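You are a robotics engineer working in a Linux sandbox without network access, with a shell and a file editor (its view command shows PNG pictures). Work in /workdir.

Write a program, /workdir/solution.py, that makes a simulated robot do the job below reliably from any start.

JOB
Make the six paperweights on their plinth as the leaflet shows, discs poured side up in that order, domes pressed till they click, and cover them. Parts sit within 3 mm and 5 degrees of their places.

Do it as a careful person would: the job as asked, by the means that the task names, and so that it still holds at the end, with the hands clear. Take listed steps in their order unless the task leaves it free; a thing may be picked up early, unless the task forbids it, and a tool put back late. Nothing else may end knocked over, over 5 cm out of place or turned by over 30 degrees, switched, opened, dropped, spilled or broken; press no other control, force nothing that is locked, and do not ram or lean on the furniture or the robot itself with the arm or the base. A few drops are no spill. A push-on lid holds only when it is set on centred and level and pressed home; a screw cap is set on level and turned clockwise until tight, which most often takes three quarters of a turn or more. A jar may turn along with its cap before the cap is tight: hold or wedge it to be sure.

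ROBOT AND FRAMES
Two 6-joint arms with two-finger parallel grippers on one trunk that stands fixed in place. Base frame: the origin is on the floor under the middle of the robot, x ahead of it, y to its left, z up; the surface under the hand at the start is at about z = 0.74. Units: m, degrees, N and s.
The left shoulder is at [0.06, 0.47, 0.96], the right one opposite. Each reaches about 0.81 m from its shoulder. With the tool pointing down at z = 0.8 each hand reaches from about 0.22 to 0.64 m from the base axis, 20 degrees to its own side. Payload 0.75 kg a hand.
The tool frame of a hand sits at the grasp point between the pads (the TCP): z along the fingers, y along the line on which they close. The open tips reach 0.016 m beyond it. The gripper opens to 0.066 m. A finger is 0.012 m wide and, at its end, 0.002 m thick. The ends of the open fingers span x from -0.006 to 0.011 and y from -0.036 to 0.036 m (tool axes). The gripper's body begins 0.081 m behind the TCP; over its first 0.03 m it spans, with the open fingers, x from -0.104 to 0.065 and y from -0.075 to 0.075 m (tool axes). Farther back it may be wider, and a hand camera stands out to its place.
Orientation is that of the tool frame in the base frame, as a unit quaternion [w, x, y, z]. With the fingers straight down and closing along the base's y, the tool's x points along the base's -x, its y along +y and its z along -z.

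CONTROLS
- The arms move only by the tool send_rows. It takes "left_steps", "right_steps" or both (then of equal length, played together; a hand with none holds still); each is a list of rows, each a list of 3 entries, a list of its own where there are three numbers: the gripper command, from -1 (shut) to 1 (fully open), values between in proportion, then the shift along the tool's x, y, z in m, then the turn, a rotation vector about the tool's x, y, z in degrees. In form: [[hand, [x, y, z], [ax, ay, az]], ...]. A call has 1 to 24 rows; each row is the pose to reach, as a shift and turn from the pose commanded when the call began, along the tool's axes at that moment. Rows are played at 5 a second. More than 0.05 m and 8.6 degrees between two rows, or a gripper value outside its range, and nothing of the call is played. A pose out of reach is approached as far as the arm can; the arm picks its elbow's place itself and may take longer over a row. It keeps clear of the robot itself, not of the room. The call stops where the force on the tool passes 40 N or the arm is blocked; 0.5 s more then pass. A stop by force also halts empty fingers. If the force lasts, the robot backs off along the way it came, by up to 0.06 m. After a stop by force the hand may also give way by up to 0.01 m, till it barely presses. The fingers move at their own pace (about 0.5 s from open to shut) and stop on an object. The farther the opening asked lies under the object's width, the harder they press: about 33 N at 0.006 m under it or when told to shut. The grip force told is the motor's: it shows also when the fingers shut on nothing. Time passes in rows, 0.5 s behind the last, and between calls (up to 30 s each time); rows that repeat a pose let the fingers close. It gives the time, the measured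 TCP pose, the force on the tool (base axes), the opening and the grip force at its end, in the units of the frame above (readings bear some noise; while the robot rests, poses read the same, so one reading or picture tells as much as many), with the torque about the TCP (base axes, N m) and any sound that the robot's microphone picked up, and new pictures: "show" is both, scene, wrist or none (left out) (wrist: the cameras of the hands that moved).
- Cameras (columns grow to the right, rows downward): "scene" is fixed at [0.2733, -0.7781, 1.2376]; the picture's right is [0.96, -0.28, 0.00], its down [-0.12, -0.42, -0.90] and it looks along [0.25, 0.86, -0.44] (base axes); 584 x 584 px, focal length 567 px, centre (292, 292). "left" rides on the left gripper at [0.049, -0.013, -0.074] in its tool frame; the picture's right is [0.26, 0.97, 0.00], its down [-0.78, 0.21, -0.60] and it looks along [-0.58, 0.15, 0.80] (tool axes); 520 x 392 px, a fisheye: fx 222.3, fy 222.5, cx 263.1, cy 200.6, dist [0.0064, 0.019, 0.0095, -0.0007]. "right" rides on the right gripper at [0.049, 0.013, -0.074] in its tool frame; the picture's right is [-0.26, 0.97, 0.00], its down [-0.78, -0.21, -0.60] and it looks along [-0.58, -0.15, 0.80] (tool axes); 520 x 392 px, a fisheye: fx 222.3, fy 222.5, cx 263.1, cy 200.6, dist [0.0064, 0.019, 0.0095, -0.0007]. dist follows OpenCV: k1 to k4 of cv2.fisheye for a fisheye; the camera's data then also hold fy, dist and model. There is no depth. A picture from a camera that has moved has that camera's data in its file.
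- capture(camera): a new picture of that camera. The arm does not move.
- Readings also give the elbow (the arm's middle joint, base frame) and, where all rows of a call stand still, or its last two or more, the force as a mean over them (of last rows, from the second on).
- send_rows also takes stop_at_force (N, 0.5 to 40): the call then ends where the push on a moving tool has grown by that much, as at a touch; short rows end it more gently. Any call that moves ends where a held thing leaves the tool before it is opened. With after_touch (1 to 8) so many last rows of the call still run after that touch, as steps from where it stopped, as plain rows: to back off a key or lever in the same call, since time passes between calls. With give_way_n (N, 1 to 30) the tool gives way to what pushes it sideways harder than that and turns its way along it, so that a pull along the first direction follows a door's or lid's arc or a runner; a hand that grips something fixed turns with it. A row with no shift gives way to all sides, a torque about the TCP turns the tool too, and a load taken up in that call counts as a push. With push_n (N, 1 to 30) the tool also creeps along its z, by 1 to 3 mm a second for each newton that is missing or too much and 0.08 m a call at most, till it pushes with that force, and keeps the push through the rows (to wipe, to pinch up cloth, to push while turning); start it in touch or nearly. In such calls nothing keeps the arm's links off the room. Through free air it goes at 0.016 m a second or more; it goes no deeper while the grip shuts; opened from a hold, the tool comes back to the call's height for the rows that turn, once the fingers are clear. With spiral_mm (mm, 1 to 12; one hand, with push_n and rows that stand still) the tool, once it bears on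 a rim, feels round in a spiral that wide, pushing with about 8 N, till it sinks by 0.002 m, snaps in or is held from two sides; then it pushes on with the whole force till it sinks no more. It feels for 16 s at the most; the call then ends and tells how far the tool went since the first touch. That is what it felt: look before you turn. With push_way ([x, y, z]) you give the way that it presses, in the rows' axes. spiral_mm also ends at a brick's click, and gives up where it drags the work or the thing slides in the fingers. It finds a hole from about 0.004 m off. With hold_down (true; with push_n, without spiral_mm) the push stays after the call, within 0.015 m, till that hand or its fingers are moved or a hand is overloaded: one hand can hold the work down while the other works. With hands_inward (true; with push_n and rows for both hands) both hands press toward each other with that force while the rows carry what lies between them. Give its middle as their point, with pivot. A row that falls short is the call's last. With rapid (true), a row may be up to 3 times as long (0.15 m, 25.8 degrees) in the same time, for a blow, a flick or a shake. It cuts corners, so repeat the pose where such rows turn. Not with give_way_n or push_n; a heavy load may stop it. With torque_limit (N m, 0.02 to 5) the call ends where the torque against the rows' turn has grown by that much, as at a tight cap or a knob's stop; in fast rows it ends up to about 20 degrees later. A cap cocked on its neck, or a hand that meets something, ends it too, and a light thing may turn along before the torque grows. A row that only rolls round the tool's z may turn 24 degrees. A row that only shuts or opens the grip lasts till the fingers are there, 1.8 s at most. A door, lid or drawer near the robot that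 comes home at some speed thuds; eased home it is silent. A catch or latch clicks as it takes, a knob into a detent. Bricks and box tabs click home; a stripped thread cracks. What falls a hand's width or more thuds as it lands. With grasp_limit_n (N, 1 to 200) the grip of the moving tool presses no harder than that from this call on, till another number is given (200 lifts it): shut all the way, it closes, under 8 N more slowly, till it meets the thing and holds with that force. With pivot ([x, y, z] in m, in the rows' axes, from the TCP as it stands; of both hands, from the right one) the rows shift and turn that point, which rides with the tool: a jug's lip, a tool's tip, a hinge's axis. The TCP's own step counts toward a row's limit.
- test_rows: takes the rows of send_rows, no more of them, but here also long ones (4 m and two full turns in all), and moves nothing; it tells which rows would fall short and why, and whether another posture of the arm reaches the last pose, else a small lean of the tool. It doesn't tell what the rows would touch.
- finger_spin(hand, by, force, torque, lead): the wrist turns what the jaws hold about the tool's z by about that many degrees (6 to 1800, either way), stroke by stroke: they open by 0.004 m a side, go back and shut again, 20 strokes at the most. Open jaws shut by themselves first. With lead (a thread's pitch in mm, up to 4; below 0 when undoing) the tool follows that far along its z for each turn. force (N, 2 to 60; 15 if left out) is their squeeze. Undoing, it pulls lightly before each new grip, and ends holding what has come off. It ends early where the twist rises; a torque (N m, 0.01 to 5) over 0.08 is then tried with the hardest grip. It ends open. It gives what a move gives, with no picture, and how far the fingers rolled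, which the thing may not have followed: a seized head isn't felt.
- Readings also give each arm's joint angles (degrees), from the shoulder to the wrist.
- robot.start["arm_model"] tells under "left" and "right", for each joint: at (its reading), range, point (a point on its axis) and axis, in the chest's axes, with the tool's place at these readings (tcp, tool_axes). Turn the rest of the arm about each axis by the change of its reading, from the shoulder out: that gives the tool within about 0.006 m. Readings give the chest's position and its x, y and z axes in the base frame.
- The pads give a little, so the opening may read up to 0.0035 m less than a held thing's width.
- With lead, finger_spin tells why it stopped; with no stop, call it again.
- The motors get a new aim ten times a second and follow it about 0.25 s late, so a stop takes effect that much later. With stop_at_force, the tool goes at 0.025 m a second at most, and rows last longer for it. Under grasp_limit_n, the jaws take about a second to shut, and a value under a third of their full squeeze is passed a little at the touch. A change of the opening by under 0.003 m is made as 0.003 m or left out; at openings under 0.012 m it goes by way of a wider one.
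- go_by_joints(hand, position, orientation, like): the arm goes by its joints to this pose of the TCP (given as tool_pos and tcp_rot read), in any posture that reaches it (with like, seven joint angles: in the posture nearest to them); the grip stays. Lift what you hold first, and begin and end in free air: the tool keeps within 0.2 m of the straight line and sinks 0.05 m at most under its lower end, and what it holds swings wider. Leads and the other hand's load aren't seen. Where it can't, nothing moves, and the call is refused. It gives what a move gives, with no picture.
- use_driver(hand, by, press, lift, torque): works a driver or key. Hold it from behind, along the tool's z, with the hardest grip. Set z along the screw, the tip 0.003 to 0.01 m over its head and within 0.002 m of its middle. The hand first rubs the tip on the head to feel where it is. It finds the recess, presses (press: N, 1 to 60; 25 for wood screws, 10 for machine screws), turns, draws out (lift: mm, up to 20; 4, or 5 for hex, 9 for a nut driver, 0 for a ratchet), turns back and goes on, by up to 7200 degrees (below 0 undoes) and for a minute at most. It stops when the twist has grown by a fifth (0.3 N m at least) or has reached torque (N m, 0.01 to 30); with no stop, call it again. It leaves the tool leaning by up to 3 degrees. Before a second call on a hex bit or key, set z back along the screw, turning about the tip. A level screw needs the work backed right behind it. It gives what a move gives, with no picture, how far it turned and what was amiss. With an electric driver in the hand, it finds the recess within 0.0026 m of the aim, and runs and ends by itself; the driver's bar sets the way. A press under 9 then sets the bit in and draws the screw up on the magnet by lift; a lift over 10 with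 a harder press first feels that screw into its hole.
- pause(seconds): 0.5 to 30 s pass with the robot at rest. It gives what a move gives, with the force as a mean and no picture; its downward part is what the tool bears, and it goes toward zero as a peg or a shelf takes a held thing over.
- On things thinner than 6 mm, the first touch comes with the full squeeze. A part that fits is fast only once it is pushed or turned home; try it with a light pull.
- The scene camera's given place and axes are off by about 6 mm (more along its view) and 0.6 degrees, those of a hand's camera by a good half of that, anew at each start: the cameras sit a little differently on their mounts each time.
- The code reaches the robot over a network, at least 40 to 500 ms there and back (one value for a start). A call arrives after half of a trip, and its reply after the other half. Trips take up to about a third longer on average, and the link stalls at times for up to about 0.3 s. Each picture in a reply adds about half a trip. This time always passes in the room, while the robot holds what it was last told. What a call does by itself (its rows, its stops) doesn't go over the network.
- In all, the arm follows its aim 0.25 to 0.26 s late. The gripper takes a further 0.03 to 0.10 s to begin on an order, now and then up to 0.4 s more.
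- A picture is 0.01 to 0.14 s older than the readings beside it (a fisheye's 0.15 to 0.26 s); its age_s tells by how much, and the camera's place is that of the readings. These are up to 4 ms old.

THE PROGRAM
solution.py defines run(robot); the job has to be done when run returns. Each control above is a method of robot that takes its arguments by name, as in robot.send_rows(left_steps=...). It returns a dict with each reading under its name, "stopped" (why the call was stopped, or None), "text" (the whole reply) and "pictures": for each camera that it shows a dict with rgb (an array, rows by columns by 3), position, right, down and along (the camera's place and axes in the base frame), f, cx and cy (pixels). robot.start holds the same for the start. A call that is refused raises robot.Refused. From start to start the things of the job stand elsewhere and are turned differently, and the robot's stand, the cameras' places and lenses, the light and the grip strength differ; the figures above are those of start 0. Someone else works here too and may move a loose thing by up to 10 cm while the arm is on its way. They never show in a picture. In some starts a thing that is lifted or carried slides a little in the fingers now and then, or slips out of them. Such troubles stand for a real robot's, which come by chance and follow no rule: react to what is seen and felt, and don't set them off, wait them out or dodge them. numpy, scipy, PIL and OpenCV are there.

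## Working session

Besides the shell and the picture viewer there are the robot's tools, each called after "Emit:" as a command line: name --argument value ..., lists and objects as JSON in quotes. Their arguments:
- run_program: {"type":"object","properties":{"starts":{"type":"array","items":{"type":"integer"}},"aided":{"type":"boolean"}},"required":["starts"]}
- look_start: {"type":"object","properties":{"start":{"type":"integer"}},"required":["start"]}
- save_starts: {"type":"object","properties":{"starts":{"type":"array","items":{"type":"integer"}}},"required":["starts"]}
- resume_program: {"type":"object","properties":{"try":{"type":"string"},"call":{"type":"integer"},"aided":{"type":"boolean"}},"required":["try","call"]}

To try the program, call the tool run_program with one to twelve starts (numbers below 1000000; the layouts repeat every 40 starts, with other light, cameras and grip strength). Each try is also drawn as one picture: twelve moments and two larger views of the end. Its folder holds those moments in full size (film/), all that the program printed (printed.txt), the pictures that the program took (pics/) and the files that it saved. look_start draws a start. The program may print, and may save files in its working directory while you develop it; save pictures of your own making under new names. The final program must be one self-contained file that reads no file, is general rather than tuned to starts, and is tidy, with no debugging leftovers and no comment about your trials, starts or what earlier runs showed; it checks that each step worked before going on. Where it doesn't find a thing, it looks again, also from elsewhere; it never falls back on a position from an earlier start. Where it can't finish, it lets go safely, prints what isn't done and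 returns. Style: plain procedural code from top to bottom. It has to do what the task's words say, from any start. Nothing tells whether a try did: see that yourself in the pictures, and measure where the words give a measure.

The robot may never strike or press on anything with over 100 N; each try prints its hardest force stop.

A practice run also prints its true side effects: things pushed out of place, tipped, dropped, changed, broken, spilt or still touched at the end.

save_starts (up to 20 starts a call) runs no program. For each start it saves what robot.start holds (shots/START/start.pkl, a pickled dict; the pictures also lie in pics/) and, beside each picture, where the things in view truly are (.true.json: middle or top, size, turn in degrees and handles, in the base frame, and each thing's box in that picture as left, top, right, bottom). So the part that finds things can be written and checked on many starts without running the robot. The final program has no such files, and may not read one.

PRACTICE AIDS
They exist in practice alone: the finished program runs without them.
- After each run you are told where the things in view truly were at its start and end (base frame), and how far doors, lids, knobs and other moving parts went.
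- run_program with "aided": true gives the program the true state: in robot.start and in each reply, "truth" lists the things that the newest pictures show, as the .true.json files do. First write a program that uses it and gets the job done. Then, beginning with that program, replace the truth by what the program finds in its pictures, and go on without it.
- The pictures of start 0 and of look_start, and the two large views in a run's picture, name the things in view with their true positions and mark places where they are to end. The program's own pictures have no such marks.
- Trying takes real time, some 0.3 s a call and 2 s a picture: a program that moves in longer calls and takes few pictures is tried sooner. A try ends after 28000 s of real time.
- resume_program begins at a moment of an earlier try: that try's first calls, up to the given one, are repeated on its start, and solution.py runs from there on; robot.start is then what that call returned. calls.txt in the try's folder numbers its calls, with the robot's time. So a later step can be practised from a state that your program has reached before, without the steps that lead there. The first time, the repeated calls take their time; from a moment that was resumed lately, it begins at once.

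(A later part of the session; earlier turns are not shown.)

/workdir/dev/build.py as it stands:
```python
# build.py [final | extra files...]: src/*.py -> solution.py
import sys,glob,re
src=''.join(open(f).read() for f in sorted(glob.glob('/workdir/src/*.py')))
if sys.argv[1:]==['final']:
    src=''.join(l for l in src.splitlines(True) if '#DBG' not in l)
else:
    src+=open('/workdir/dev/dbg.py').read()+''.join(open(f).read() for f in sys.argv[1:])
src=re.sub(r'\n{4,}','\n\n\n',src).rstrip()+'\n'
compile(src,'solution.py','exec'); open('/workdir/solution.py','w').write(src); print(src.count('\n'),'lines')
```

```bash
cd /workdir; cat runs/052_start87/log.txt | cut -c1-200 | head -50
```

```text
c373 v-1 ===== cover
c374 v-1    miss [0.06 0.22 -0.39 0.07 0.12 0.22] [0.90 0.86 0.11]
c374 v0 survey knob ((knob [626.6 -266.5 802.1] 0.666))
c375 v0    miss [0.07 -0.22 0.43 -0.04 -0.58 -0.15] [0.61 0.60 0.21]
c375 v1 cover knob 0.735 [625.5 -267.0 803.9] [0.92 0.96] 88.6 0.174 221 (0.28 0.2 0.21 0.217 0.218 0.217 0.222 0.234 0.648 0.652 0.66 0.23 0.225 0.209 0.215 0.23 0.203 0.294)
c376 v1    miss [0.12 0.12 -0.46 -0.03 0.14 0.15] [1.20 1.15 1.27]
c376 v2 hover knob  0.684 70 [-0.00 0.41 0.78] [625.4 -266.7 805.5] tilt 0.511 (-1.02e-15 8.0) 0.19
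c377 v2    miss [-0.02 -0.11 0.17 -0.02 -0.13 -0.07] [-0.03 -0.23 0.24]
c378 v2    miss [0.01 -0.31 0.29 0.02 -0.10 -0.10] [-0.20 0.14 1.67]
c379 v2    miss [-0.00 0.22 -0.07 -0.01 0.24 0.00] [-1.08 -0.05 -2.08]
c380 v2    miss [-0.01 0.04 -0.30 -0.12 0.38 0.35] [-0.07 -0.53 1.09]
c381 v2 shut [-0.16 -0.46 -1.39] 21.1 plan [3.60 0.45 16.9]
c381 v3    hangs 0.505 0.65 90 [3.87 -0.27 16.0] [0.46 0.12 -0.08]
c382 v3    miss [-0.03 0.22 -0.33 0.08 0.01 -0.04] [0.91 -0.04 -0.38]
c383 v3    miss [0.03 0.29 -0.43 0.01 0.19 0.37] [0.83 0.27 -0.54]
c383 v4    hangs 0.517 0.679 90 [4.06 -0.20 15.7] [-0.52 -0.27 -0.39]
c383 v4    plinth 0.647 226 [0.08 2.61 -0.93] tilt 0.296
c384 v4    miss [-0.06 0.31 -0.43 0.04 0.49 0.07] [-0.24 -0.36 -0.82]
c384 v5    hangs 0.528 0.668 90 [4.00 -0.21 15.8] [0.31 0.04 0.06]
c384 v5    plinth 0.623 180 [-0.42 -0.35 0.03] tilt 0.408
c384 v5 twist [0.27 -0.48 -0.12] [0.21 -0.73 17.1]
c385 v5    miss [0.04 -0.27 1.10 -0.03 -0.74 -0.01] [-2.24 0.23 -2.99]
c386 v5    miss [0.00 0.30 -0.82 0.04 0.39 0.02] [2.04 0.12 1.32]
c387 v5    miss [0.02 0.09 0.33 -0.04 0.32 -0.02] [-2.90 0.30 -2.56]
c388 v5    miss [-0.04 0.06 0.11 0.02 0.35 -0.19] [-1.87 -0.18 -1.17]
c389 v5    miss [-0.01 0.03 -0.25 -0.00 0.30 0.01] [0.11 -0.05 0.96]
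c390 v5    miss [0.09 0.04 -0.04 -0.12 -0.21 0.17] [0.77 0.42 -0.26]
c390 v6    hangs 0.497 0.67 90 [4.01 -0.18 15.8] [-0.02 0.00 -0.05]
c390 v6    plinth 0.674 158 [-0.01 0.30 0.04] tilt 0.383
c390 v6    misfit [-0.33 -0.67 4.67] [0.56 -0.34 -0.05] -1.3 [3.43 4.74 4.60 5.91]
c391 v6    miss [-0.03 -0.25 0.03 0.13 -0.18 -0.07] [1.09 0.01 2.31]
c391 v6 down [0.54 1.38 0.26]
c393 v6    miss [0.02 -0.06 -0.13 0.02 0.22 -0.08] [-0.05 0.29 1.21]
c394 v6    miss [-0.04 -0.11 0.75 0.13 -0.58 -0.05] [-0.76 0.10 -2.78]
c394 v7 cover knob 0.696 [349.1 7.85 812.8] [0.56 0.94] -163.3 0.224 215 (0.701)
c394 v7    plinth 0.721 228 [0.32 -0.70 0.23] tilt 0.1
c394 v7 level 0.707 0.701
c394 v7    misfit [-1.15 -1.55 -0.75] [-0.03 -0.00 0.11] 0.283 [-0.71 -0.79 -0.70 -0.78]
c395 v7    miss [-0.03 -0.19 0.27 -0.15 -0.09 -0.34] [-1.12 -0.62 -0.54]
```

Emit:
look_start --start 87

```text
clock: 0.0
left_tool_pos: [0.3372, 0.1035, 1.0481]
left_tcp_rot: [-0.005, 0.002, 1.0, 0.007]
left_contact_force: [0.7, -0.9, 0.3]
left_wrist_torque: [0.02, 0.03, -0.03]
left_opening: 0.0659
left_gripper_force: 0.0
left_joint angles: [52.9, 21.2, 0.0, 63.1, 0.0, 96.7, 52.6]
left_elbow: [0.1589, 0.339, 1.218]
right_tool_pos: [0.3567, -0.217, 1.0694]
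right_tcp_rot: [-0.005, -0.001, 1.0, -0.005]
right_contact_force: [0.5, 0.1, -0.1]
right_wrist_torque: [0.01, 0.03, 0.04]
right_opening: 0.0659
right_gripper_force: 0.1
right_joint angles: [40.5, 6.6, 0.0, 80.0, 0.0, 94.3, 40.3]
right_elbow: [0.1308, -0.4089, 1.251]
chest position: [-0.0001, 0.0002, 0.9601]
chest axes: [[1.0, -0.0002, 0.0], [0.0002, 1.0, 0.0], [0.0, 0.0, 1.0]]
pictures: runs/053_start87/pics/000_scene.png, runs/053_start87/pics/000_right.png, runs/053_start87/pics/000_left.png
```

View /workdir/runs/053_start87/pics/000_scene.png

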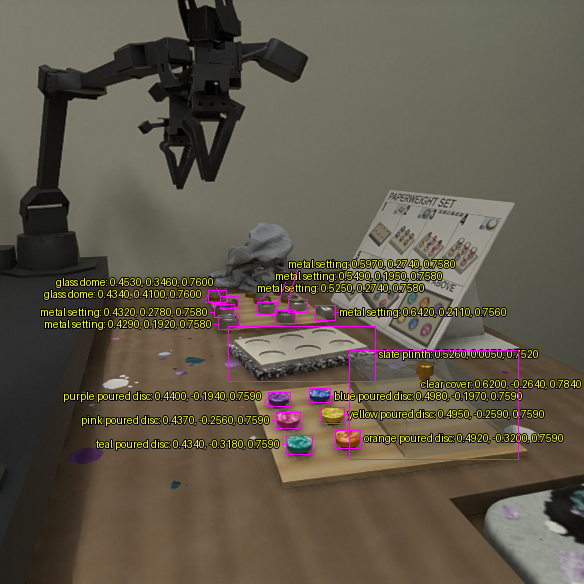

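View /workdir/runs/052_start87/film.png

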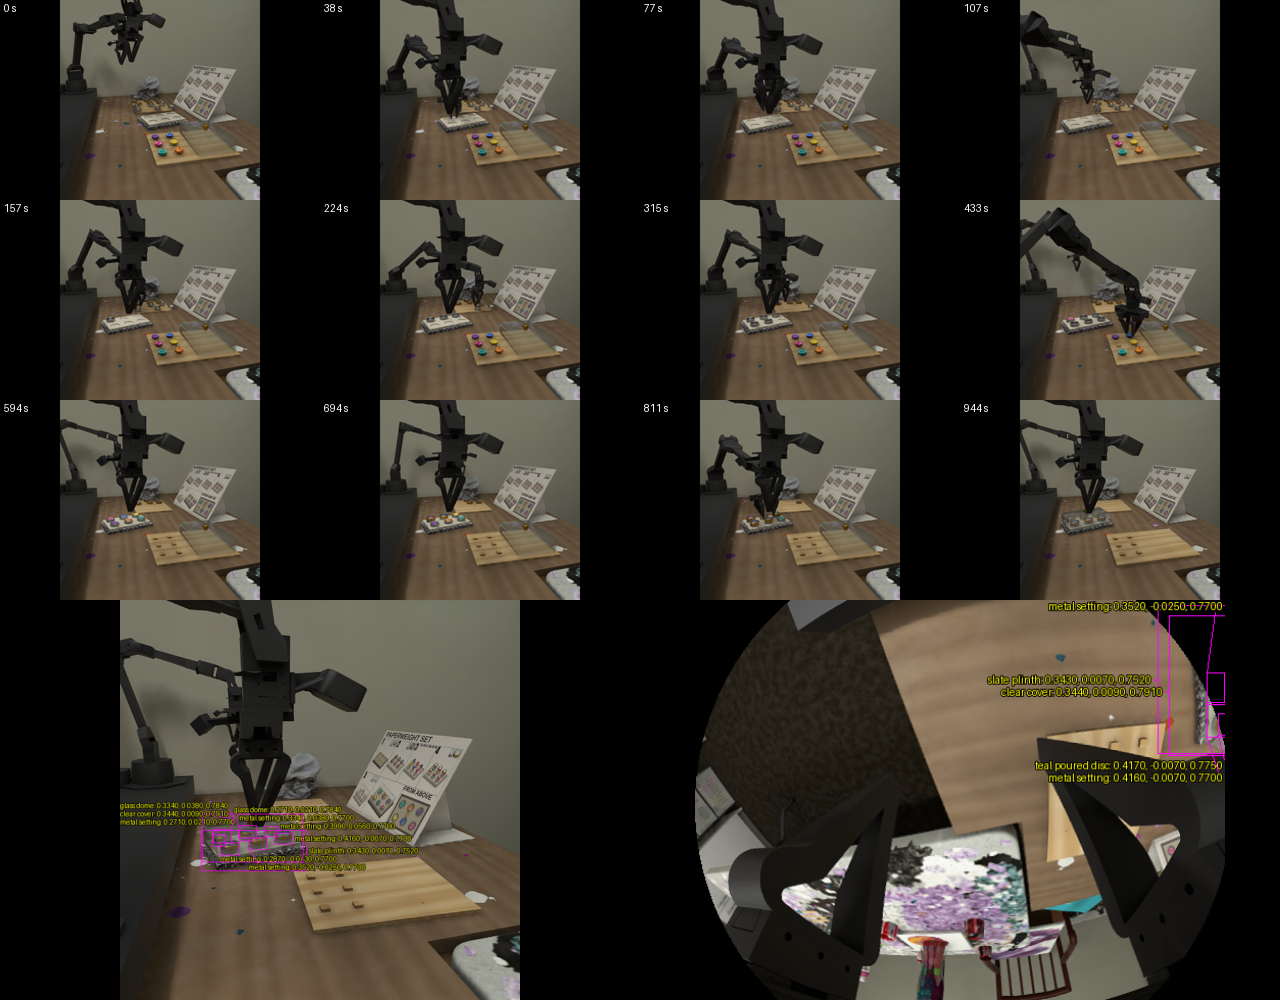

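```bash
cd /workdir; python3 dev/build.py
```

```text
1766 lines
```

Emit:
run_program --starts '[98,99,120,121,122,123,124,125,126,127,128,129]'

```text
start 98: the program ran to its end; ended at 966 s after 460 calls; force stops 0; side effects: none; picture: runs/054_start98/film.png
truly, at the start (base frame, m): slate plinth middle [0.553, -0.035, 0.752], turned -80.0 degrees; metal setting middle [0.503, 0.224, 0.758], turned -90.0 degrees; teal poured disc middle [0.492, -0.352, 0.759], turned -90.0 degrees; metal setting middle [0.477, 0.158, 0.758], turned -84.0 degrees; orange poured disc middle [0.55, -0.352, 0.759], turned -90.0 degrees; metal setting middle [0.575, 0.224, 0.758], turned -90.0 degrees; purple poured disc middle [0.492, -0.228, 0.759], turned -90.0 degrees; metal setting middle [0.575, 0.152, 0.758], turned -90.0 degrees; yellow poured disc middle [0.55, -0.29, 0.759], turned -90.0 degrees; metal setting middle [0.634, 0.226, 0.758], turned 95.0 degrees; blue poured disc middle [0.55, -0.228, 0.759], turned -90.0 degrees; metal setting middle [0.661, 0.161, 0.758], turned -117.0 degrees; pink poured disc middle [0.492, -0.29, 0.759], turned -90.0 degrees; clear cover middle [0.675, -0.29, 0.784], turned -90.0 degrees; glass dome middle [0.469, 0.384, 0.76], turned 35.0 degrees; glass dome middle [0.503, 0.296, 0.76], turned -90.0 degrees
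truly, at the end (base frame, m): slate plinth middle [0.292, -0.002, 0.752], turned -93.0 degrees; metal setting middle [0.256, -0.067, 0.77], turned -129.0 degrees; teal poured disc middle [0.328, 0.062, 0.775], turned -42.0 degrees; metal setting middle [0.259, -0.001, 0.77], turned -115.0 degrees; orange poured disc middle [0.325, -0.004, 0.775], turned -45.0 degrees; metal setting middle [0.263, 0.065, 0.77], turned -131.0 degrees; purple poured disc middle [0.322, -0.07, 0.775], turned -63.0 degrees; metal setting middle [0.322, -0.07, 0.77], turned -122.0 degrees; yellow poured disc middle [0.263, 0.065, 0.775], turned -39.0 degrees; metal setting middle [0.326, -0.004, 0.77], turned 57.0 degrees; blue poured disc middle [0.259, 0.0, 0.775], turned -51.0 degrees; metal setting middle [0.329, 0.062, 0.77], turned -147.0 degrees; pink poured disc middle [0.256, -0.067, 0.775], turned -44.0 degrees; clear cover middle [0.292, -0.002, 0.791], turned -92.0 degrees; glass dome middle [0.256, -0.067, 0.784], turned -20.0 degrees; glass dome middle [0.259, -0.001, 0.784], turned -136.0 degrees

start 99: the program ran to its end; ended at 877 s after 414 calls; force stops 0; side effects: none; picture: runs/054_start99/film.png
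truly, at the start (base frame, m): slate plinth middle [0.566, 0.071, 0.752], turned -101.0 degrees; metal setting middle [0.503, 0.324, 0.758], turned -90.0 degrees; teal poured disc middle [0.487, -0.26, 0.759], turned -94.0 degrees; metal setting middle [0.458, 0.245, 0.756], turned 156.0 degrees; orange poured disc middle [0.544, -0.265, 0.759], turned -94.0 degrees; metal setting middle [0.575, 0.324, 0.758], turned -90.0 degrees; purple poured disc middle [0.496, -0.137, 0.759], turned -94.0 degrees; metal setting middle [0.575, 0.252, 0.758], turned -90.0 degrees; yellow poured disc middle [0.549, -0.203, 0.759], turned -94.0 degrees; metal setting middle [0.647, 0.324, 0.758], turned -90.0 degrees; blue poured disc middle [0.554, -0.141, 0.759], turned -94.0 degrees; metal setting middle [0.647, 0.252, 0.758], turned -90.0 degrees; pink poured disc middle [0.491, -0.199, 0.759], turned -94.0 degrees; clear cover middle [0.674, -0.212, 0.784], turned -94.0 degrees; glass dome middle [0.503, 0.468, 0.76], turned -90.0 degrees; glass dome middle [0.476, 0.389, 0.76], turned -69.0 degrees
truly, at the end (base frame, m): slate plinth middle [0.313, 0.013, 0.752], turned -96.0 degrees; metal setting middle [0.273, -0.05, 0.77], turned -138.0 degrees; teal poured disc middle [0.354, 0.074, 0.775], turned -62.0 degrees; metal setting middle [0.282, 0.015, 0.77], turned 96.0 degrees; orange poured disc middle [0.346, 0.008, 0.775], turned -61.0 degrees; metal setting middle [0.288, 0.081, 0.77], turned -135.0 degrees; purple poured disc middle [0.341, -0.057, 0.775], turned -77.0 degrees; metal setting middle [0.341, -0.057, 0.77], turned -131.0 degrees; yellow poured disc middle [0.288, 0.081, 0.775], turned -46.0 degrees; metal setting middle [0.346, 0.009, 0.77],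 turned -135.0 degrees; blue poured disc middle [0.281, 0.015, 0.775], turned -59.0 degrees; metal setting middle [0.354, 0.074, 0.77], turned -128.0 degrees; pink poured disc middle [0.273, -0.05, 0.775], turned -70.0 degrees; clear cover middle [0.313, 0.013, 0.791], turned -95.0 degrees; glass dome middle [0.282, 0.015, 0.784], turned -154.0 degrees; glass dome middle [0.273, -0.05, 0.784], turned -121.0 degrees

start 120: the program ran to its end; ended at 777 s after 358 calls; force stops 0; side effects: none; picture: runs/054_start120/film.png
truly, at the start (base frame, m): slate plinth middle [0.523, 0.032, 0.752], turned 6.0 degrees; metal setting middle [0.453, 0.274, 0.758], turned -90.0 degrees; teal poured disc middle [0.443, -0.295, 0.759], turned -88.0 degrees; metal setting middle [0.418, 0.2, 0.758], turned -96.0 degrees; orange poured disc middle [0.501, -0.293, 0.759], turned -88.0 degrees; metal setting middle [0.525, 0.274, 0.758], turned -90.0 degrees; purple poured disc middle [0.439, -0.171, 0.759], turned -88.0 degrees; metal setting middle [0.525, 0.202, 0.758], turned -90.0 degrees; yellow poured disc middle [0.499, -0.231, 0.759], turned -88.0 degrees; metal setting middle [0.597, 0.274, 0.758], turned -90.0 degrees; blue poured disc middle [0.497, -0.169, 0.759], turned -88.0 degrees; metal setting middle [0.597, 0.202, 0.758], turned -90.0 degrees; pink poured disc middle [0.441, -0.233, 0.759], turned -88.0 degrees; clear cover middle [0.624, -0.227, 0.784], turned -88.0 degrees; glass dome middle [0.416, 0.413, 0.76], turned 28.0 degrees; glass dome middle [0.453, 0.346, 0.76], turned -90.0 degrees
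truly, at the end (base frame, m): slate plinth middle [0.353, 0.023, 0.752], turned 7.0 degrees; teal poured disc middle [0.423, -0.002, 0.775], turned -63.0 degrees; metal setting middle [0.349, 0.055, 0.77], turned -117.0 degrees; orange poured disc middle [0.359, -0.01, 0.775], turned -53.0 degrees; metal setting middle [0.414, 0.063, 0.77], turned -119.0 degrees; purple poured disc middle [0.292, -0.018, 0.775], turned -64.0 degrees; metal setting middle [0.293, -0.018, 0.77], turned -125.0 degrees; yellow poured disc middle [0.414, 0.063, 0.775], turned -60.0 degrees; metal setting middle [0.358, -0.01, 0.77], turned -130.0 degrees; blue poured disc middle [0.349, 0.055, 0.775], turned -67.0 degrees; metal setting middle [0.424, -0.002, 0.77], turned -119.0 degrees; clear cover middle [0.354, 0.024, 0.791], turned 7.0 degrees; glass dome middle [0.349, 0.055, 0.784], turned -129.0 degrees; glass dome middle [0.414, 0.063, 0.784], turned -130.0 degrees; glass dome middle [0.293, -0.018, 0.784], turned -139.0 degrees; glass dome middle [0.358, -0.01, 0.784], turned -109.0 degrees

start 121: the program ran to its end; ended at 885 s after 420 calls; force stops 0; side effects: none; picture: runs/054_start121/film.png
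truly, at the start (base frame, m): slate plinth middle [0.546, -0.033, 0.752], turned -76.0 degrees; metal setting middle [0.503, 0.224, 0.758], turned -90.0 degrees; teal poured disc middle [0.49, -0.357, 0.759], turned -90.0 degrees; metal setting middle [0.503, 0.152, 0.758], turned -90.0 degrees; orange poured disc middle [0.548, -0.357, 0.759], turned -90.0 degrees; metal setting middle [0.575, 0.224, 0.758], turned -90.0 degrees; purple poured disc middle [0.49, -0.233, 0.759], turned -90.0 degrees; metal setting middle [0.575, 0.152, 0.758], turned -90.0 degrees; yellow poured disc middle [0.548, -0.295, 0.759], turned -90.0 degrees; metal setting middle [0.647, 0.224, 0.758], turned -90.0 degrees; blue poured disc middle [0.548, -0.233, 0.759], turned -90.0 degrees; metal setting middle [0.676, 0.156, 0.758], turned -114.0 degrees; pink poured disc middle [0.49, -0.295, 0.759], turned -90.0 degrees; clear cover middle [0.673, -0.295, 0.784], turned -90.0 degrees; glass dome middle [0.48, 0.386, 0.76], turned -172.0 degrees; glass dome middle [0.503, 0.296, 0.76], turned -90.0 degrees
truly, at the end (base frame, m): slate plinth middle [0.303, 0.0, 0.752], turned -85.0 degrees; metal setting middle [0.277, -0.069, 0.77], turned -127.0 degrees; teal poured disc middle [0.331, 0.069, 0.775], turned -41.0 degrees; metal setting middle [0.272, -0.004, 0.77], turned -118.0 degrees; orange poured disc middle [0.336, 0.003, 0.775], turned -47.0 degrees; metal setting middle [0.265, 0.063, 0.77], turned -130.0 degrees; purple poured disc middle [0.342, -0.064, 0.775], turned -4.0 degrees; metal setting middle [0.342, -0.064, 0.77], turned -123.0 degrees; yellow poured disc middle [0.266, 0.063, 0.775], turned -46.0 degrees; metal setting middle [0.336, 0.002, 0.77],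 turned -126.0 degrees; blue poured disc middle [0.271, -0.005, 0.775], turned -35.0 degrees; metal setting middle [0.33, 0.068, 0.77], turned -148.0 degrees; pink poured disc middle [0.277, -0.069, 0.775], turned -54.0 degrees; clear cover middle [0.303, 0.001, 0.791], turned -84.0 degrees; glass dome middle [0.277, -0.069, 0.784], turned 133.0 degrees; glass dome middle [0.272, -0.004, 0.784], turned -134.0 degrees

start 122: the program ran to its end; ended at 932 s after 404 calls; force stops 11, the hardest at 40 N; side effects: pw lid is still touched; pw lid does not stay where it was left; picture: runs/054_start122/film.png
truly, at the start (base frame, m): slate plinth middle [0.533, 0.018, 0.752], turned -162.0 degrees; metal setting middle [0.553, 0.274, 0.758], turned -90.0 degrees; teal poured disc middle [0.54, -0.307, 0.759], turned -90.0 degrees; metal setting middle [0.553, 0.202, 0.758], turned -90.0 degrees; orange poured disc middle [0.598, -0.307, 0.759], turned -90.0 degrees; metal setting middle [0.625, 0.274, 0.758], turned -90.0 degrees; purple poured disc middle [0.54, -0.183, 0.759], turned -90.0 degrees; metal setting middle [0.634, 0.192, 0.758], turned 149.0 degrees; yellow poured disc middle [0.598, -0.245, 0.759], turned -90.0 degrees; metal setting middle [0.697, 0.274, 0.758], turned -90.0 degrees; blue poured disc middle [0.598, -0.183, 0.759], turned -90.0 degrees; metal setting middle [0.725, 0.194, 0.758], turned 44.0 degrees; pink poured disc middle [0.54, -0.245, 0.759], turned -90.0 degrees; clear cover middle [0.723, -0.245, 0.784], turned -90.0 degrees; glass dome middle [0.521, 0.418, 0.76], turned -135.0 degrees; glass dome middle [0.508, 0.343, 0.758], turned 126.0 degrees
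truly, at the end (base frame, m): slate plinth middle [0.33, 0.002, 0.752], turned -157.0 degrees; metal setting middle [0.256, 0.006, 0.77], turned -135.0 degrees; teal poured disc middle [0.404, -0.002, 0.775], turned -56.0 degrees; metal setting middle [0.317, 0.031, 0.77], turned -120.0 degrees; orange poured disc middle [0.343, -0.029, 0.775], turned -50.0 degrees; metal setting middle [0.38, 0.057, 0.77], turned -124.0 degrees; purple poured disc middle [0.284, -0.054, 0.775], turned -14.0 degrees; metal setting middle [0.283, -0.054, 0.77], turned 107.0 degrees; yellow poured disc middle [0.38, 0.058, 0.775], turned -55.0 degrees; metal setting middle [0.343, -0.028, 0.77], turned -133.0 degrees; blue poured disc middle [0.317, 0.031, 0.775], turned -55.0 degrees; metal setting middle [0.403, -0.002, 0.77], turned 3.0 degrees; pink poured disc middle [0.255, 0.006, 0.775], turned -48.0 degrees; clear cover middle [0.699, -0.254, 0.803], turned -91.0 degrees; glass dome middle [0.256, 0.006, 0.784], turned 167.0 degrees; glass dome middle [0.317, 0.031, 0.784], turned 70.0 degrees
Stopped: the cover does not sit on the plinth. Not done: cover.
The right hand is not clear: the arm was stopped on its way.

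start 123: the program ran to its end; ended at 930 s after 423 calls; force stops 0; side effects: none; picture: runs/054_start123/film.png
truly, at the start (base frame, m): slate plinth middle [0.592, -0.038, 0.752], turned -76.0 degrees; metal setting middle [0.517, 0.219, 0.758], turned 16.0 degrees; teal poured disc middle [0.54, -0.357, 0.759], turned -90.0 degrees; metal setting middle [0.553, 0.152, 0.758], turned -90.0 degrees; orange poured disc middle [0.598, -0.357, 0.759], turned -90.0 degrees; metal setting middle [0.604, 0.218, 0.758], turned 24.0 degrees; purple poured disc middle [0.54, -0.233, 0.759], turned -90.0 degrees; metal setting middle [0.625, 0.152, 0.758], turned -90.0 degrees; yellow poured disc middle [0.598, -0.295, 0.759], turned -90.0 degrees; metal setting middle [0.697, 0.224, 0.758], turned -90.0 degrees; blue poured disc middle [0.598, -0.233, 0.759], turned -90.0 degrees; metal setting middle [0.697, 0.152, 0.758], turned -90.0 degrees; pink poured disc middle [0.54, -0.295, 0.759], turned -90.0 degrees; clear cover middle [0.723, -0.295, 0.784], turned -90.0 degrees; glass dome middle [0.52, 0.394, 0.758], turned -5.0 degrees; glass dome middle [0.519, 0.306, 0.76], turned -139.0 degrees
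truly, at the end (base frame, m): slate plinth middle [0.288, -0.006, 0.752], turned -88.0 degrees; metal setting middle [0.258, -0.073, 0.77], turned -26.0 degrees; teal poured disc middle [0.318, 0.062, 0.775], turned -41.0 degrees; metal setting middle [0.256, -0.009, 0.77], turned -125.0 degrees; orange poured disc middle [0.32, -0.005, 0.775], turned -42.0 degrees; metal setting middle [0.253, 0.058, 0.77], turned -17.0 degrees; purple poured disc middle [0.324, -0.072, 0.775], turned -59.0 degrees; metal setting middle [0.325, -0.072, 0.77], turned -123.0 degrees; yellow poured disc middle [0.252, 0.057, 0.775], turned -41.0 degrees; metal setting middle [0.32, -0.004, 0.77], turned -130.0 degrees; blue poured disc middle [0.255, -0.009, 0.775], turned -47.0 degrees; metal setting middle [0.317, 0.062, 0.77], turned -125.0 degrees; pink poured disc middle [0.258, -0.073, 0.775], turned -48.0 degrees; clear cover middle [0.288, -0.006, 0.791], turned -88.0 degrees; glass dome middle [0.258, -0.073, 0.784], turned -41.0 degrees; glass dome middle [0.256, -0.009, 0.784], turned 171.0 degrees

start 124: the program ran to its end; ended at 836 s after 381 calls; force stops 0; side effects: none; picture: runs/054_start124/film.png
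truly, at the start (base frame, m): slate plinth middle [0.488, -0.052, 0.752], turned -2.0 degrees; metal setting middle [0.483, 0.231, 0.758], turned 106.0 degrees; teal poured disc middle [0.483, -0.341, 0.759], turned -96.0 degrees; metal setting middle [0.498, 0.152, 0.758], turned -90.0 degrees; orange poured disc middle [0.541, -0.348, 0.759], turned -96.0 degrees; metal setting middle [0.569, 0.225, 0.758], turned -90.0 degrees; purple poured disc middle [0.496, -0.218, 0.759], turned -96.0 degrees; metal setting middle [0.57, 0.153, 0.758], turned -90.0 degrees; yellow poured disc middle [0.547, -0.286, 0.759], turned -96.0 degrees; metal setting middle [0.641, 0.225, 0.758], turned -90.0 degrees; blue poured disc middle [0.554, -0.225, 0.759], turned -96.0 degrees; metal setting middle [0.652, 0.142, 0.758], turned -66.0 degrees; pink poured disc middle [0.49, -0.28, 0.759], turned -96.0 degrees; clear cover middle [0.672, -0.3, 0.784], turned -96.0 degrees; glass dome middle [0.496, 0.368, 0.76], turned -90.0 degrees; glass dome middle [0.497, 0.296, 0.76], turned -90.0 degrees
truly, at the end (base frame, m): slate plinth middle [0.35, -0.013, 0.752], turned -6.0 degrees; metal setting middle [0.413, -0.054, 0.77], turned 72.0 degrees; teal poured disc middle [0.288, 0.027, 0.775], turned -65.0 degrees; metal setting middle [0.347, -0.047, 0.77], turned -114.0 degrees; orange poured disc middle [0.354, 0.019, 0.775], turned -21.0 degrees; metal setting middle [0.281, -0.04, 0.77], turned -130.0 degrees; purple poured disc middle [0.42, 0.011, 0.775], turned -135.0 degrees; metal setting middle [0.42, 0.012, 0.77], turned -115.0 degrees; yellow poured disc middle [0.281, -0.039, 0.775], turned -54.0 degrees; metal setting middle [0.354, 0.019, 0.77], turned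 -123.0 degrees; blue poured disc middle [0.346, -0.047, 0.775], turned -36.0 degrees; metal setting middle [0.288, 0.026, 0.77], turned -98.0 degrees; pink poured disc middle [0.413, -0.055, 0.775], turned -75.0 degrees; clear cover middle [0.349, -0.013, 0.791], turned -7.0 degrees; glass dome middle [0.413, -0.054, 0.784], turned -132.0 degrees; glass dome middle [0.347, -0.047, 0.784], turned -129.0 degrees

start 125: the program ran to its end; ended at 867 s after 368 calls; force stops 0; side effects: none; picture: runs/054_start125/film.png
truly, at the start (base frame, m): slate plinth middle [0.45, -0.015, 0.752], turned 7.0 degrees; metal setting middle [0.426, 0.266, 0.758], turned -25.0 degrees; teal poured disc middle [0.44, -0.307, 0.759], turned -90.0 degrees; metal setting middle [0.407, 0.195, 0.756], turned -1.0 degrees; orange poured disc middle [0.498, -0.307, 0.759], turned -90.0 degrees; metal setting middle [0.525, 0.274, 0.758], turned -90.0 degrees; purple poured disc middle [0.44, -0.183, 0.759], turned -90.0 degrees; metal setting middle [0.525, 0.202, 0.758], turned -90.0 degrees; yellow poured disc middle [0.498, -0.245, 0.759], turned -90.0 degrees; metal setting middle [0.592, 0.256, 0.758], turned -111.0 degrees; blue poured disc middle [0.498, -0.183, 0.759], turned -90.0 degrees; metal setting middle [0.622, 0.174, 0.758], turned 145.0 degrees; pink poured disc middle [0.44, -0.245, 0.759], turned -90.0 degrees; clear cover middle [0.623, -0.245, 0.784], turned -90.0 degrees; glass dome middle [0.417, 0.423, 0.76], turned -101.0 degrees; glass dome middle [0.453, 0.346, 0.76], turned -90.0 degrees
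truly, at the end (base frame, m): slate plinth middle [0.332, -0.014, 0.752], turned 10.0 degrees; metal setting middle [0.262, 0.008, 0.77], turned -61.0 degrees; teal poured disc middle [0.402, -0.034, 0.775], turned -65.0 degrees; metal setting middle [0.327, 0.018, 0.77], turned -52.0 degrees; orange poured disc middle [0.338, -0.047, 0.775], turned -42.0 degrees; metal setting middle [0.392, 0.029, 0.77], turned -121.0 degrees; purple poured disc middle [0.271, -0.058, 0.775], turned -72.0 degrees; metal setting middle [0.271, -0.059, 0.77], turned -128.0 degrees; yellow poured disc middle [0.392, 0.029, 0.775], turned -61.0 degrees; metal setting middle [0.338, -0.047, 0.77], turned -159.0 degrees; blue poured disc middle [0.328, 0.018, 0.775], turned -62.0 degrees; metal setting middle [0.402, -0.034, 0.77], turned 112.0 degrees; pink poured disc middle [0.263, 0.008, 0.775], turned -59.0 degrees; clear cover middle [0.331, -0.013, 0.791], turned 10.0 degrees; glass dome middle [0.262, 0.008, 0.784], turned -168.0 degrees; glass dome middle [0.327, 0.018, 0.784], turned -144.0 degrees

start 126: the program ran to its end; ended at 802 s after 353 calls; force stops 0; side effects: none; picture: runs/054_start126/film.png
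truly, at the start (base frame, m): slate plinth middle [0.477, 0.003, 0.752], turned -85.0 degrees; metal setting middle [0.413, 0.28, 0.758], turned -153.0 degrees; teal poured disc middle [0.44, -0.311, 0.759], turned -89.0 degrees; metal setting middle [0.444, 0.21, 0.758], turned -164.0 degrees; orange poured disc middle [0.498, -0.309, 0.759], turned -89.0 degrees; metal setting middle [0.497, 0.284, 0.758], turned -72.0 degrees; purple poured disc middle [0.438, -0.187, 0.759], turned -89.0 degrees; metal setting middle [0.523, 0.21, 0.758], turned -85.0 degrees; yellow poured disc middle [0.497, -0.248, 0.759], turned -89.0 degrees; metal setting middle [0.588, 0.288, 0.758], turned -85.0 degrees; blue poured disc middle [0.496, -0.186, 0.759], turned -89.0 degrees; metal setting middle [0.607, 0.194, 0.758], turned 152.0 degrees; pink poured disc middle [0.439, -0.249, 0.759], turned -89.0 degrees; clear cover middle [0.622, -0.245, 0.784], turned -89.0 degrees; glass dome middle [0.432, 0.418, 0.76], turned -85.0 degrees; glass dome middle [0.438, 0.347, 0.76], turned -85.0 degrees
truly, at the end (base frame, m): slate plinth middle [0.318, 0.007, 0.752], turned -82.0 degrees; metal setting middle [0.294, -0.064, 0.77], turned 167.0 degrees; teal poured disc middle [0.341, 0.075, 0.775], turned -44.0 degrees; metal setting middle [0.286, 0.001, 0.77], turned 164.0 degrees; orange poured disc middle [0.352, 0.012, 0.775], turned -51.0 degrees; metal setting middle [0.276, 0.067, 0.77], turned -112.0 degrees; purple poured disc middle [0.361, -0.054, 0.775], turned -135.0 degrees; metal setting middle [0.361, -0.055, 0.77], turned -121.0 degrees; yellow poured disc middle [0.277, 0.067, 0.775], turned -63.0 degrees; metal setting middle [0.352, 0.012, 0.77],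 turned -125.0 degrees; blue poured disc middle [0.286, 0.001, 0.775], turned -59.0 degrees; metal setting middle [0.34, 0.076, 0.77], turned 131.0 degrees; pink poured disc middle [0.294, -0.065, 0.775], turned -61.0 degrees; clear cover middle [0.318, 0.007, 0.791], turned -82.0 degrees; glass dome middle [0.294, -0.064, 0.784], turned -143.0 degrees; glass dome middle [0.286, 0.001, 0.784], turned -132.0 degrees

start 127: the program ran to its end; ended at 859 s after 391 calls; force stops 0; side effects: none; picture: runs/054_start127/film.png
truly, at the start (base frame, m): slate plinth middle [0.526, 0.005, 0.752], turned 10.0 degrees; metal setting middle [0.432, 0.278, 0.758], turned 128.0 degrees; teal poured disc middle [0.434, -0.318, 0.759], turned -93.0 degrees; metal setting middle [0.429, 0.192, 0.758], turned 74.0 degrees; orange poured disc middle [0.492, -0.32, 0.759], turned -93.0 degrees; metal setting middle [0.525, 0.274, 0.758], turned -90.0 degrees; purple poured disc middle [0.44, -0.194, 0.759], turned -93.0 degrees; metal setting middle [0.549, 0.195, 0.758], turned 122.0 degrees; yellow poured disc middle [0.495, -0.259, 0.759], turned -93.0 degrees; metal setting middle [0.597, 0.274, 0.758], turned -90.0 degrees; blue poured disc middle [0.498, -0.197, 0.759], turned -93.0 degrees; metal setting middle [0.642, 0.211, 0.756], turned -32.0 degrees; pink poured disc middle [0.437, -0.256, 0.759], turned -93.0 degrees; clear cover middle [0.62, -0.264, 0.784], turned -93.0 degrees; glass dome middle [0.434, 0.41, 0.76], turned 81.0 degrees; glass dome middle [0.453, 0.346, 0.76], turned -90.0 degrees
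truly, at the end (base frame, m): slate plinth middle [0.337, 0.004, 0.752], turned 15.0 degrees; metal setting middle [0.266, 0.018, 0.77], turned 91.0 degrees; teal poured disc middle [0.408, -0.012, 0.775], turned -62.0 degrees; metal setting middle [0.327, 0.035, 0.77], turned 56.0 degrees; orange poured disc middle [0.344, -0.029, 0.775], turned -51.0 degrees; metal setting middle [0.392, 0.053, 0.77], turned -120.0 degrees; purple poured disc middle [0.28, -0.046, 0.775], turned -74.0 degrees; metal setting middle [0.281, -0.046, 0.77], turned 77.0 degrees; yellow poured disc middle [0.392, 0.052, 0.775], turned -61.0 degrees; metal setting middle [0.344, -0.029, 0.77], turned -129.0 degrees; blue poured disc middle [0.327, 0.035, 0.775], turned -61.0 degrees; metal setting middle [0.409, -0.011, 0.77], turned -74.0 degrees; pink poured disc middle [0.265, 0.019, 0.775], turned -54.0 degrees; clear cover middle [0.337, 0.005, 0.791], turned 15.0 degrees; glass dome middle [0.266, 0.018, 0.784], turned 25.0 degrees; glass dome middle [0.327, 0.035, 0.784], turned -118.0 degrees

start 128: the program ran to its end; ended at 938 s after 441 calls; force stops 0; side effects: none; picture: runs/054_start128/film.png
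truly, at the start (base frame, m): slate plinth middle [0.52, -0.047, 0.752], turned -87.0 degrees; metal setting middle [0.503, 0.224, 0.758], turned -90.0 degrees; teal poured disc middle [0.49, -0.357, 0.759], turned -90.0 degrees; metal setting middle [0.503, 0.152, 0.758], turned -90.0 degrees; orange poured disc middle [0.548, -0.357, 0.759], turned -90.0 degrees; metal setting middle [0.575, 0.224, 0.758], turned -90.0 degrees; purple poured disc middle [0.49, -0.233, 0.759], turned -90.0 degrees; metal setting middle [0.575, 0.152, 0.758], turned -90.0 degrees; yellow poured disc middle [0.548, -0.295, 0.759], turned -90.0 degrees; metal setting middle [0.647, 0.224, 0.758], turned -90.0 degrees; blue poured disc middle [0.548, -0.233, 0.759], turned -90.0 degrees; metal setting middle [0.697, 0.133, 0.755], turned 133.0 degrees; pink poured disc middle [0.49, -0.295, 0.759], turned -90.0 degrees; clear cover middle [0.673, -0.295, 0.784], turned -90.0 degrees; glass dome middle [0.503, 0.368, 0.76], turned -90.0 degrees; glass dome middle [0.503, 0.296, 0.76], turned -90.0 degrees
truly, at the end (base frame, m): slate plinth middle [0.299, -0.011, 0.752], turned -98.0 degrees; metal setting middle [0.258, -0.073, 0.77], turned -130.0 degrees; teal poured disc middle [0.34, 0.051, 0.775], turned -56.0 degrees; metal setting middle [0.267, -0.007, 0.77], turned -120.0 degrees; orange poured disc middle [0.333, -0.017, 0.775], turned -15.0 degrees; metal setting middle [0.275, 0.058, 0.77], turned -126.0 degrees; purple poured disc middle [0.321, -0.081, 0.775], turned -1.0 degrees; metal setting middle [0.322, -0.081, 0.77], turned -120.0 degrees; yellow poured disc middle [0.275, 0.058, 0.775], turned -42.0 degrees; metal setting middle [0.333, -0.017, 0.77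], turned -132.0 degrees; blue poured disc middle [0.267, -0.007, 0.775], turned -59.0 degrees; metal setting middle [0.34, 0.051, 0.77], turned 89.0 degrees; pink poured disc middle [0.259, -0.073, 0.775], turned -48.0 degrees; clear cover middle [0.298, -0.01, 0.791], turned -98.0 degrees; glass dome middle [0.258, -0.073, 0.784], turned -147.0 degrees; glass dome middle [0.267, -0.007, 0.784], turned -136.0 degrees

start 129: the program ran to its end; ended at 740 s after 318 calls; force stops 0; side effects: none; picture: runs/054_start129/film.png
truly, at the start (base frame, m): slate plinth middle [0.526, 0.084, 0.752], turned 153.0 degrees; metal setting middle [0.43, 0.322, 0.758], turned 104.0 degrees; teal poured disc middle [0.439, -0.269, 0.759], turned -92.0 degrees; metal setting middle [0.419, 0.253, 0.758], turned 125.0 degrees; orange poured disc middle [0.497, -0.271, 0.759], turned -92.0 degrees; metal setting middle [0.525, 0.324, 0.758], turned -90.0 degrees; purple poured disc middle [0.444, -0.145, 0.759], turned -92.0 degrees; metal setting middle [0.525, 0.252, 0.758], turned -90.0 degrees; yellow poured disc middle [0.499, -0.209, 0.759], turned -92.0 degrees; metal setting middle [0.597, 0.324, 0.758], turned -90.0 degrees; blue poured disc middle [0.502, -0.147, 0.759], turned -92.0 degrees; metal setting middle [0.618, 0.244, 0.758], turned -55.0 degrees; pink poured disc middle [0.441, -0.207, 0.759], turned -92.0 degrees; clear cover middle [0.624, -0.215, 0.784], turned -92.0 degrees; glass dome middle [0.453, 0.468, 0.76], turned -90.0 degrees; glass dome middle [0.43, 0.402, 0.76], turned -65.0 degrees
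truly, at the end (base frame, m): slate plinth middle [0.346, 0.002, 0.752], turned 152.0 degrees; metal setting middle [0.388, -0.058, 0.77], turned 66.0 degrees; teal poured disc middle [0.437, -0.291, 0.759], turned -87.0 degrees; metal setting middle [0.329, -0.028, 0.77], turned 94.0 degrees; orange poured disc middle [0.495, -0.289, 0.759], turned -88.0 degrees; metal setting middle [0.419, 0.002, 0.77], turned -126.0 degrees; purple poured disc middle [0.312, -0.317, 0.744], turned -98.0 degrees; metal setting middle [0.27, 0.003, 0.77], turned -128.0 degrees; yellow poured disc middle [0.27, 0.003, 0.775], turned -43.0 degrees; metal setting middle [0.36, 0.032, 0.77], turned -131.0 degrees; blue poured disc middle [0.33, -0.028, 0.775], turned -62.0 degrees; metal setting middle [0.302, 0.063, 0.77], turned -92.0 degrees; pink poured disc middle [0.389, -0.059, 0.775], turned -69.0 degrees; clear cover middle [0.617, -0.222, 0.784], turned -87.0 degrees; glass dome middle [0.453, 0.468, 0.76], turned -90.0 degrees; glass dome middle [0.43, 0.402, 0.76], turned -65.0 degrees
Stopped: the disc of the purple paperweight could not be placed. Not done: purple disc, orange disc, teal disc, pink dome, blue dome, yellow dome, purple dome, orange dome, teal dome, cover.
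```

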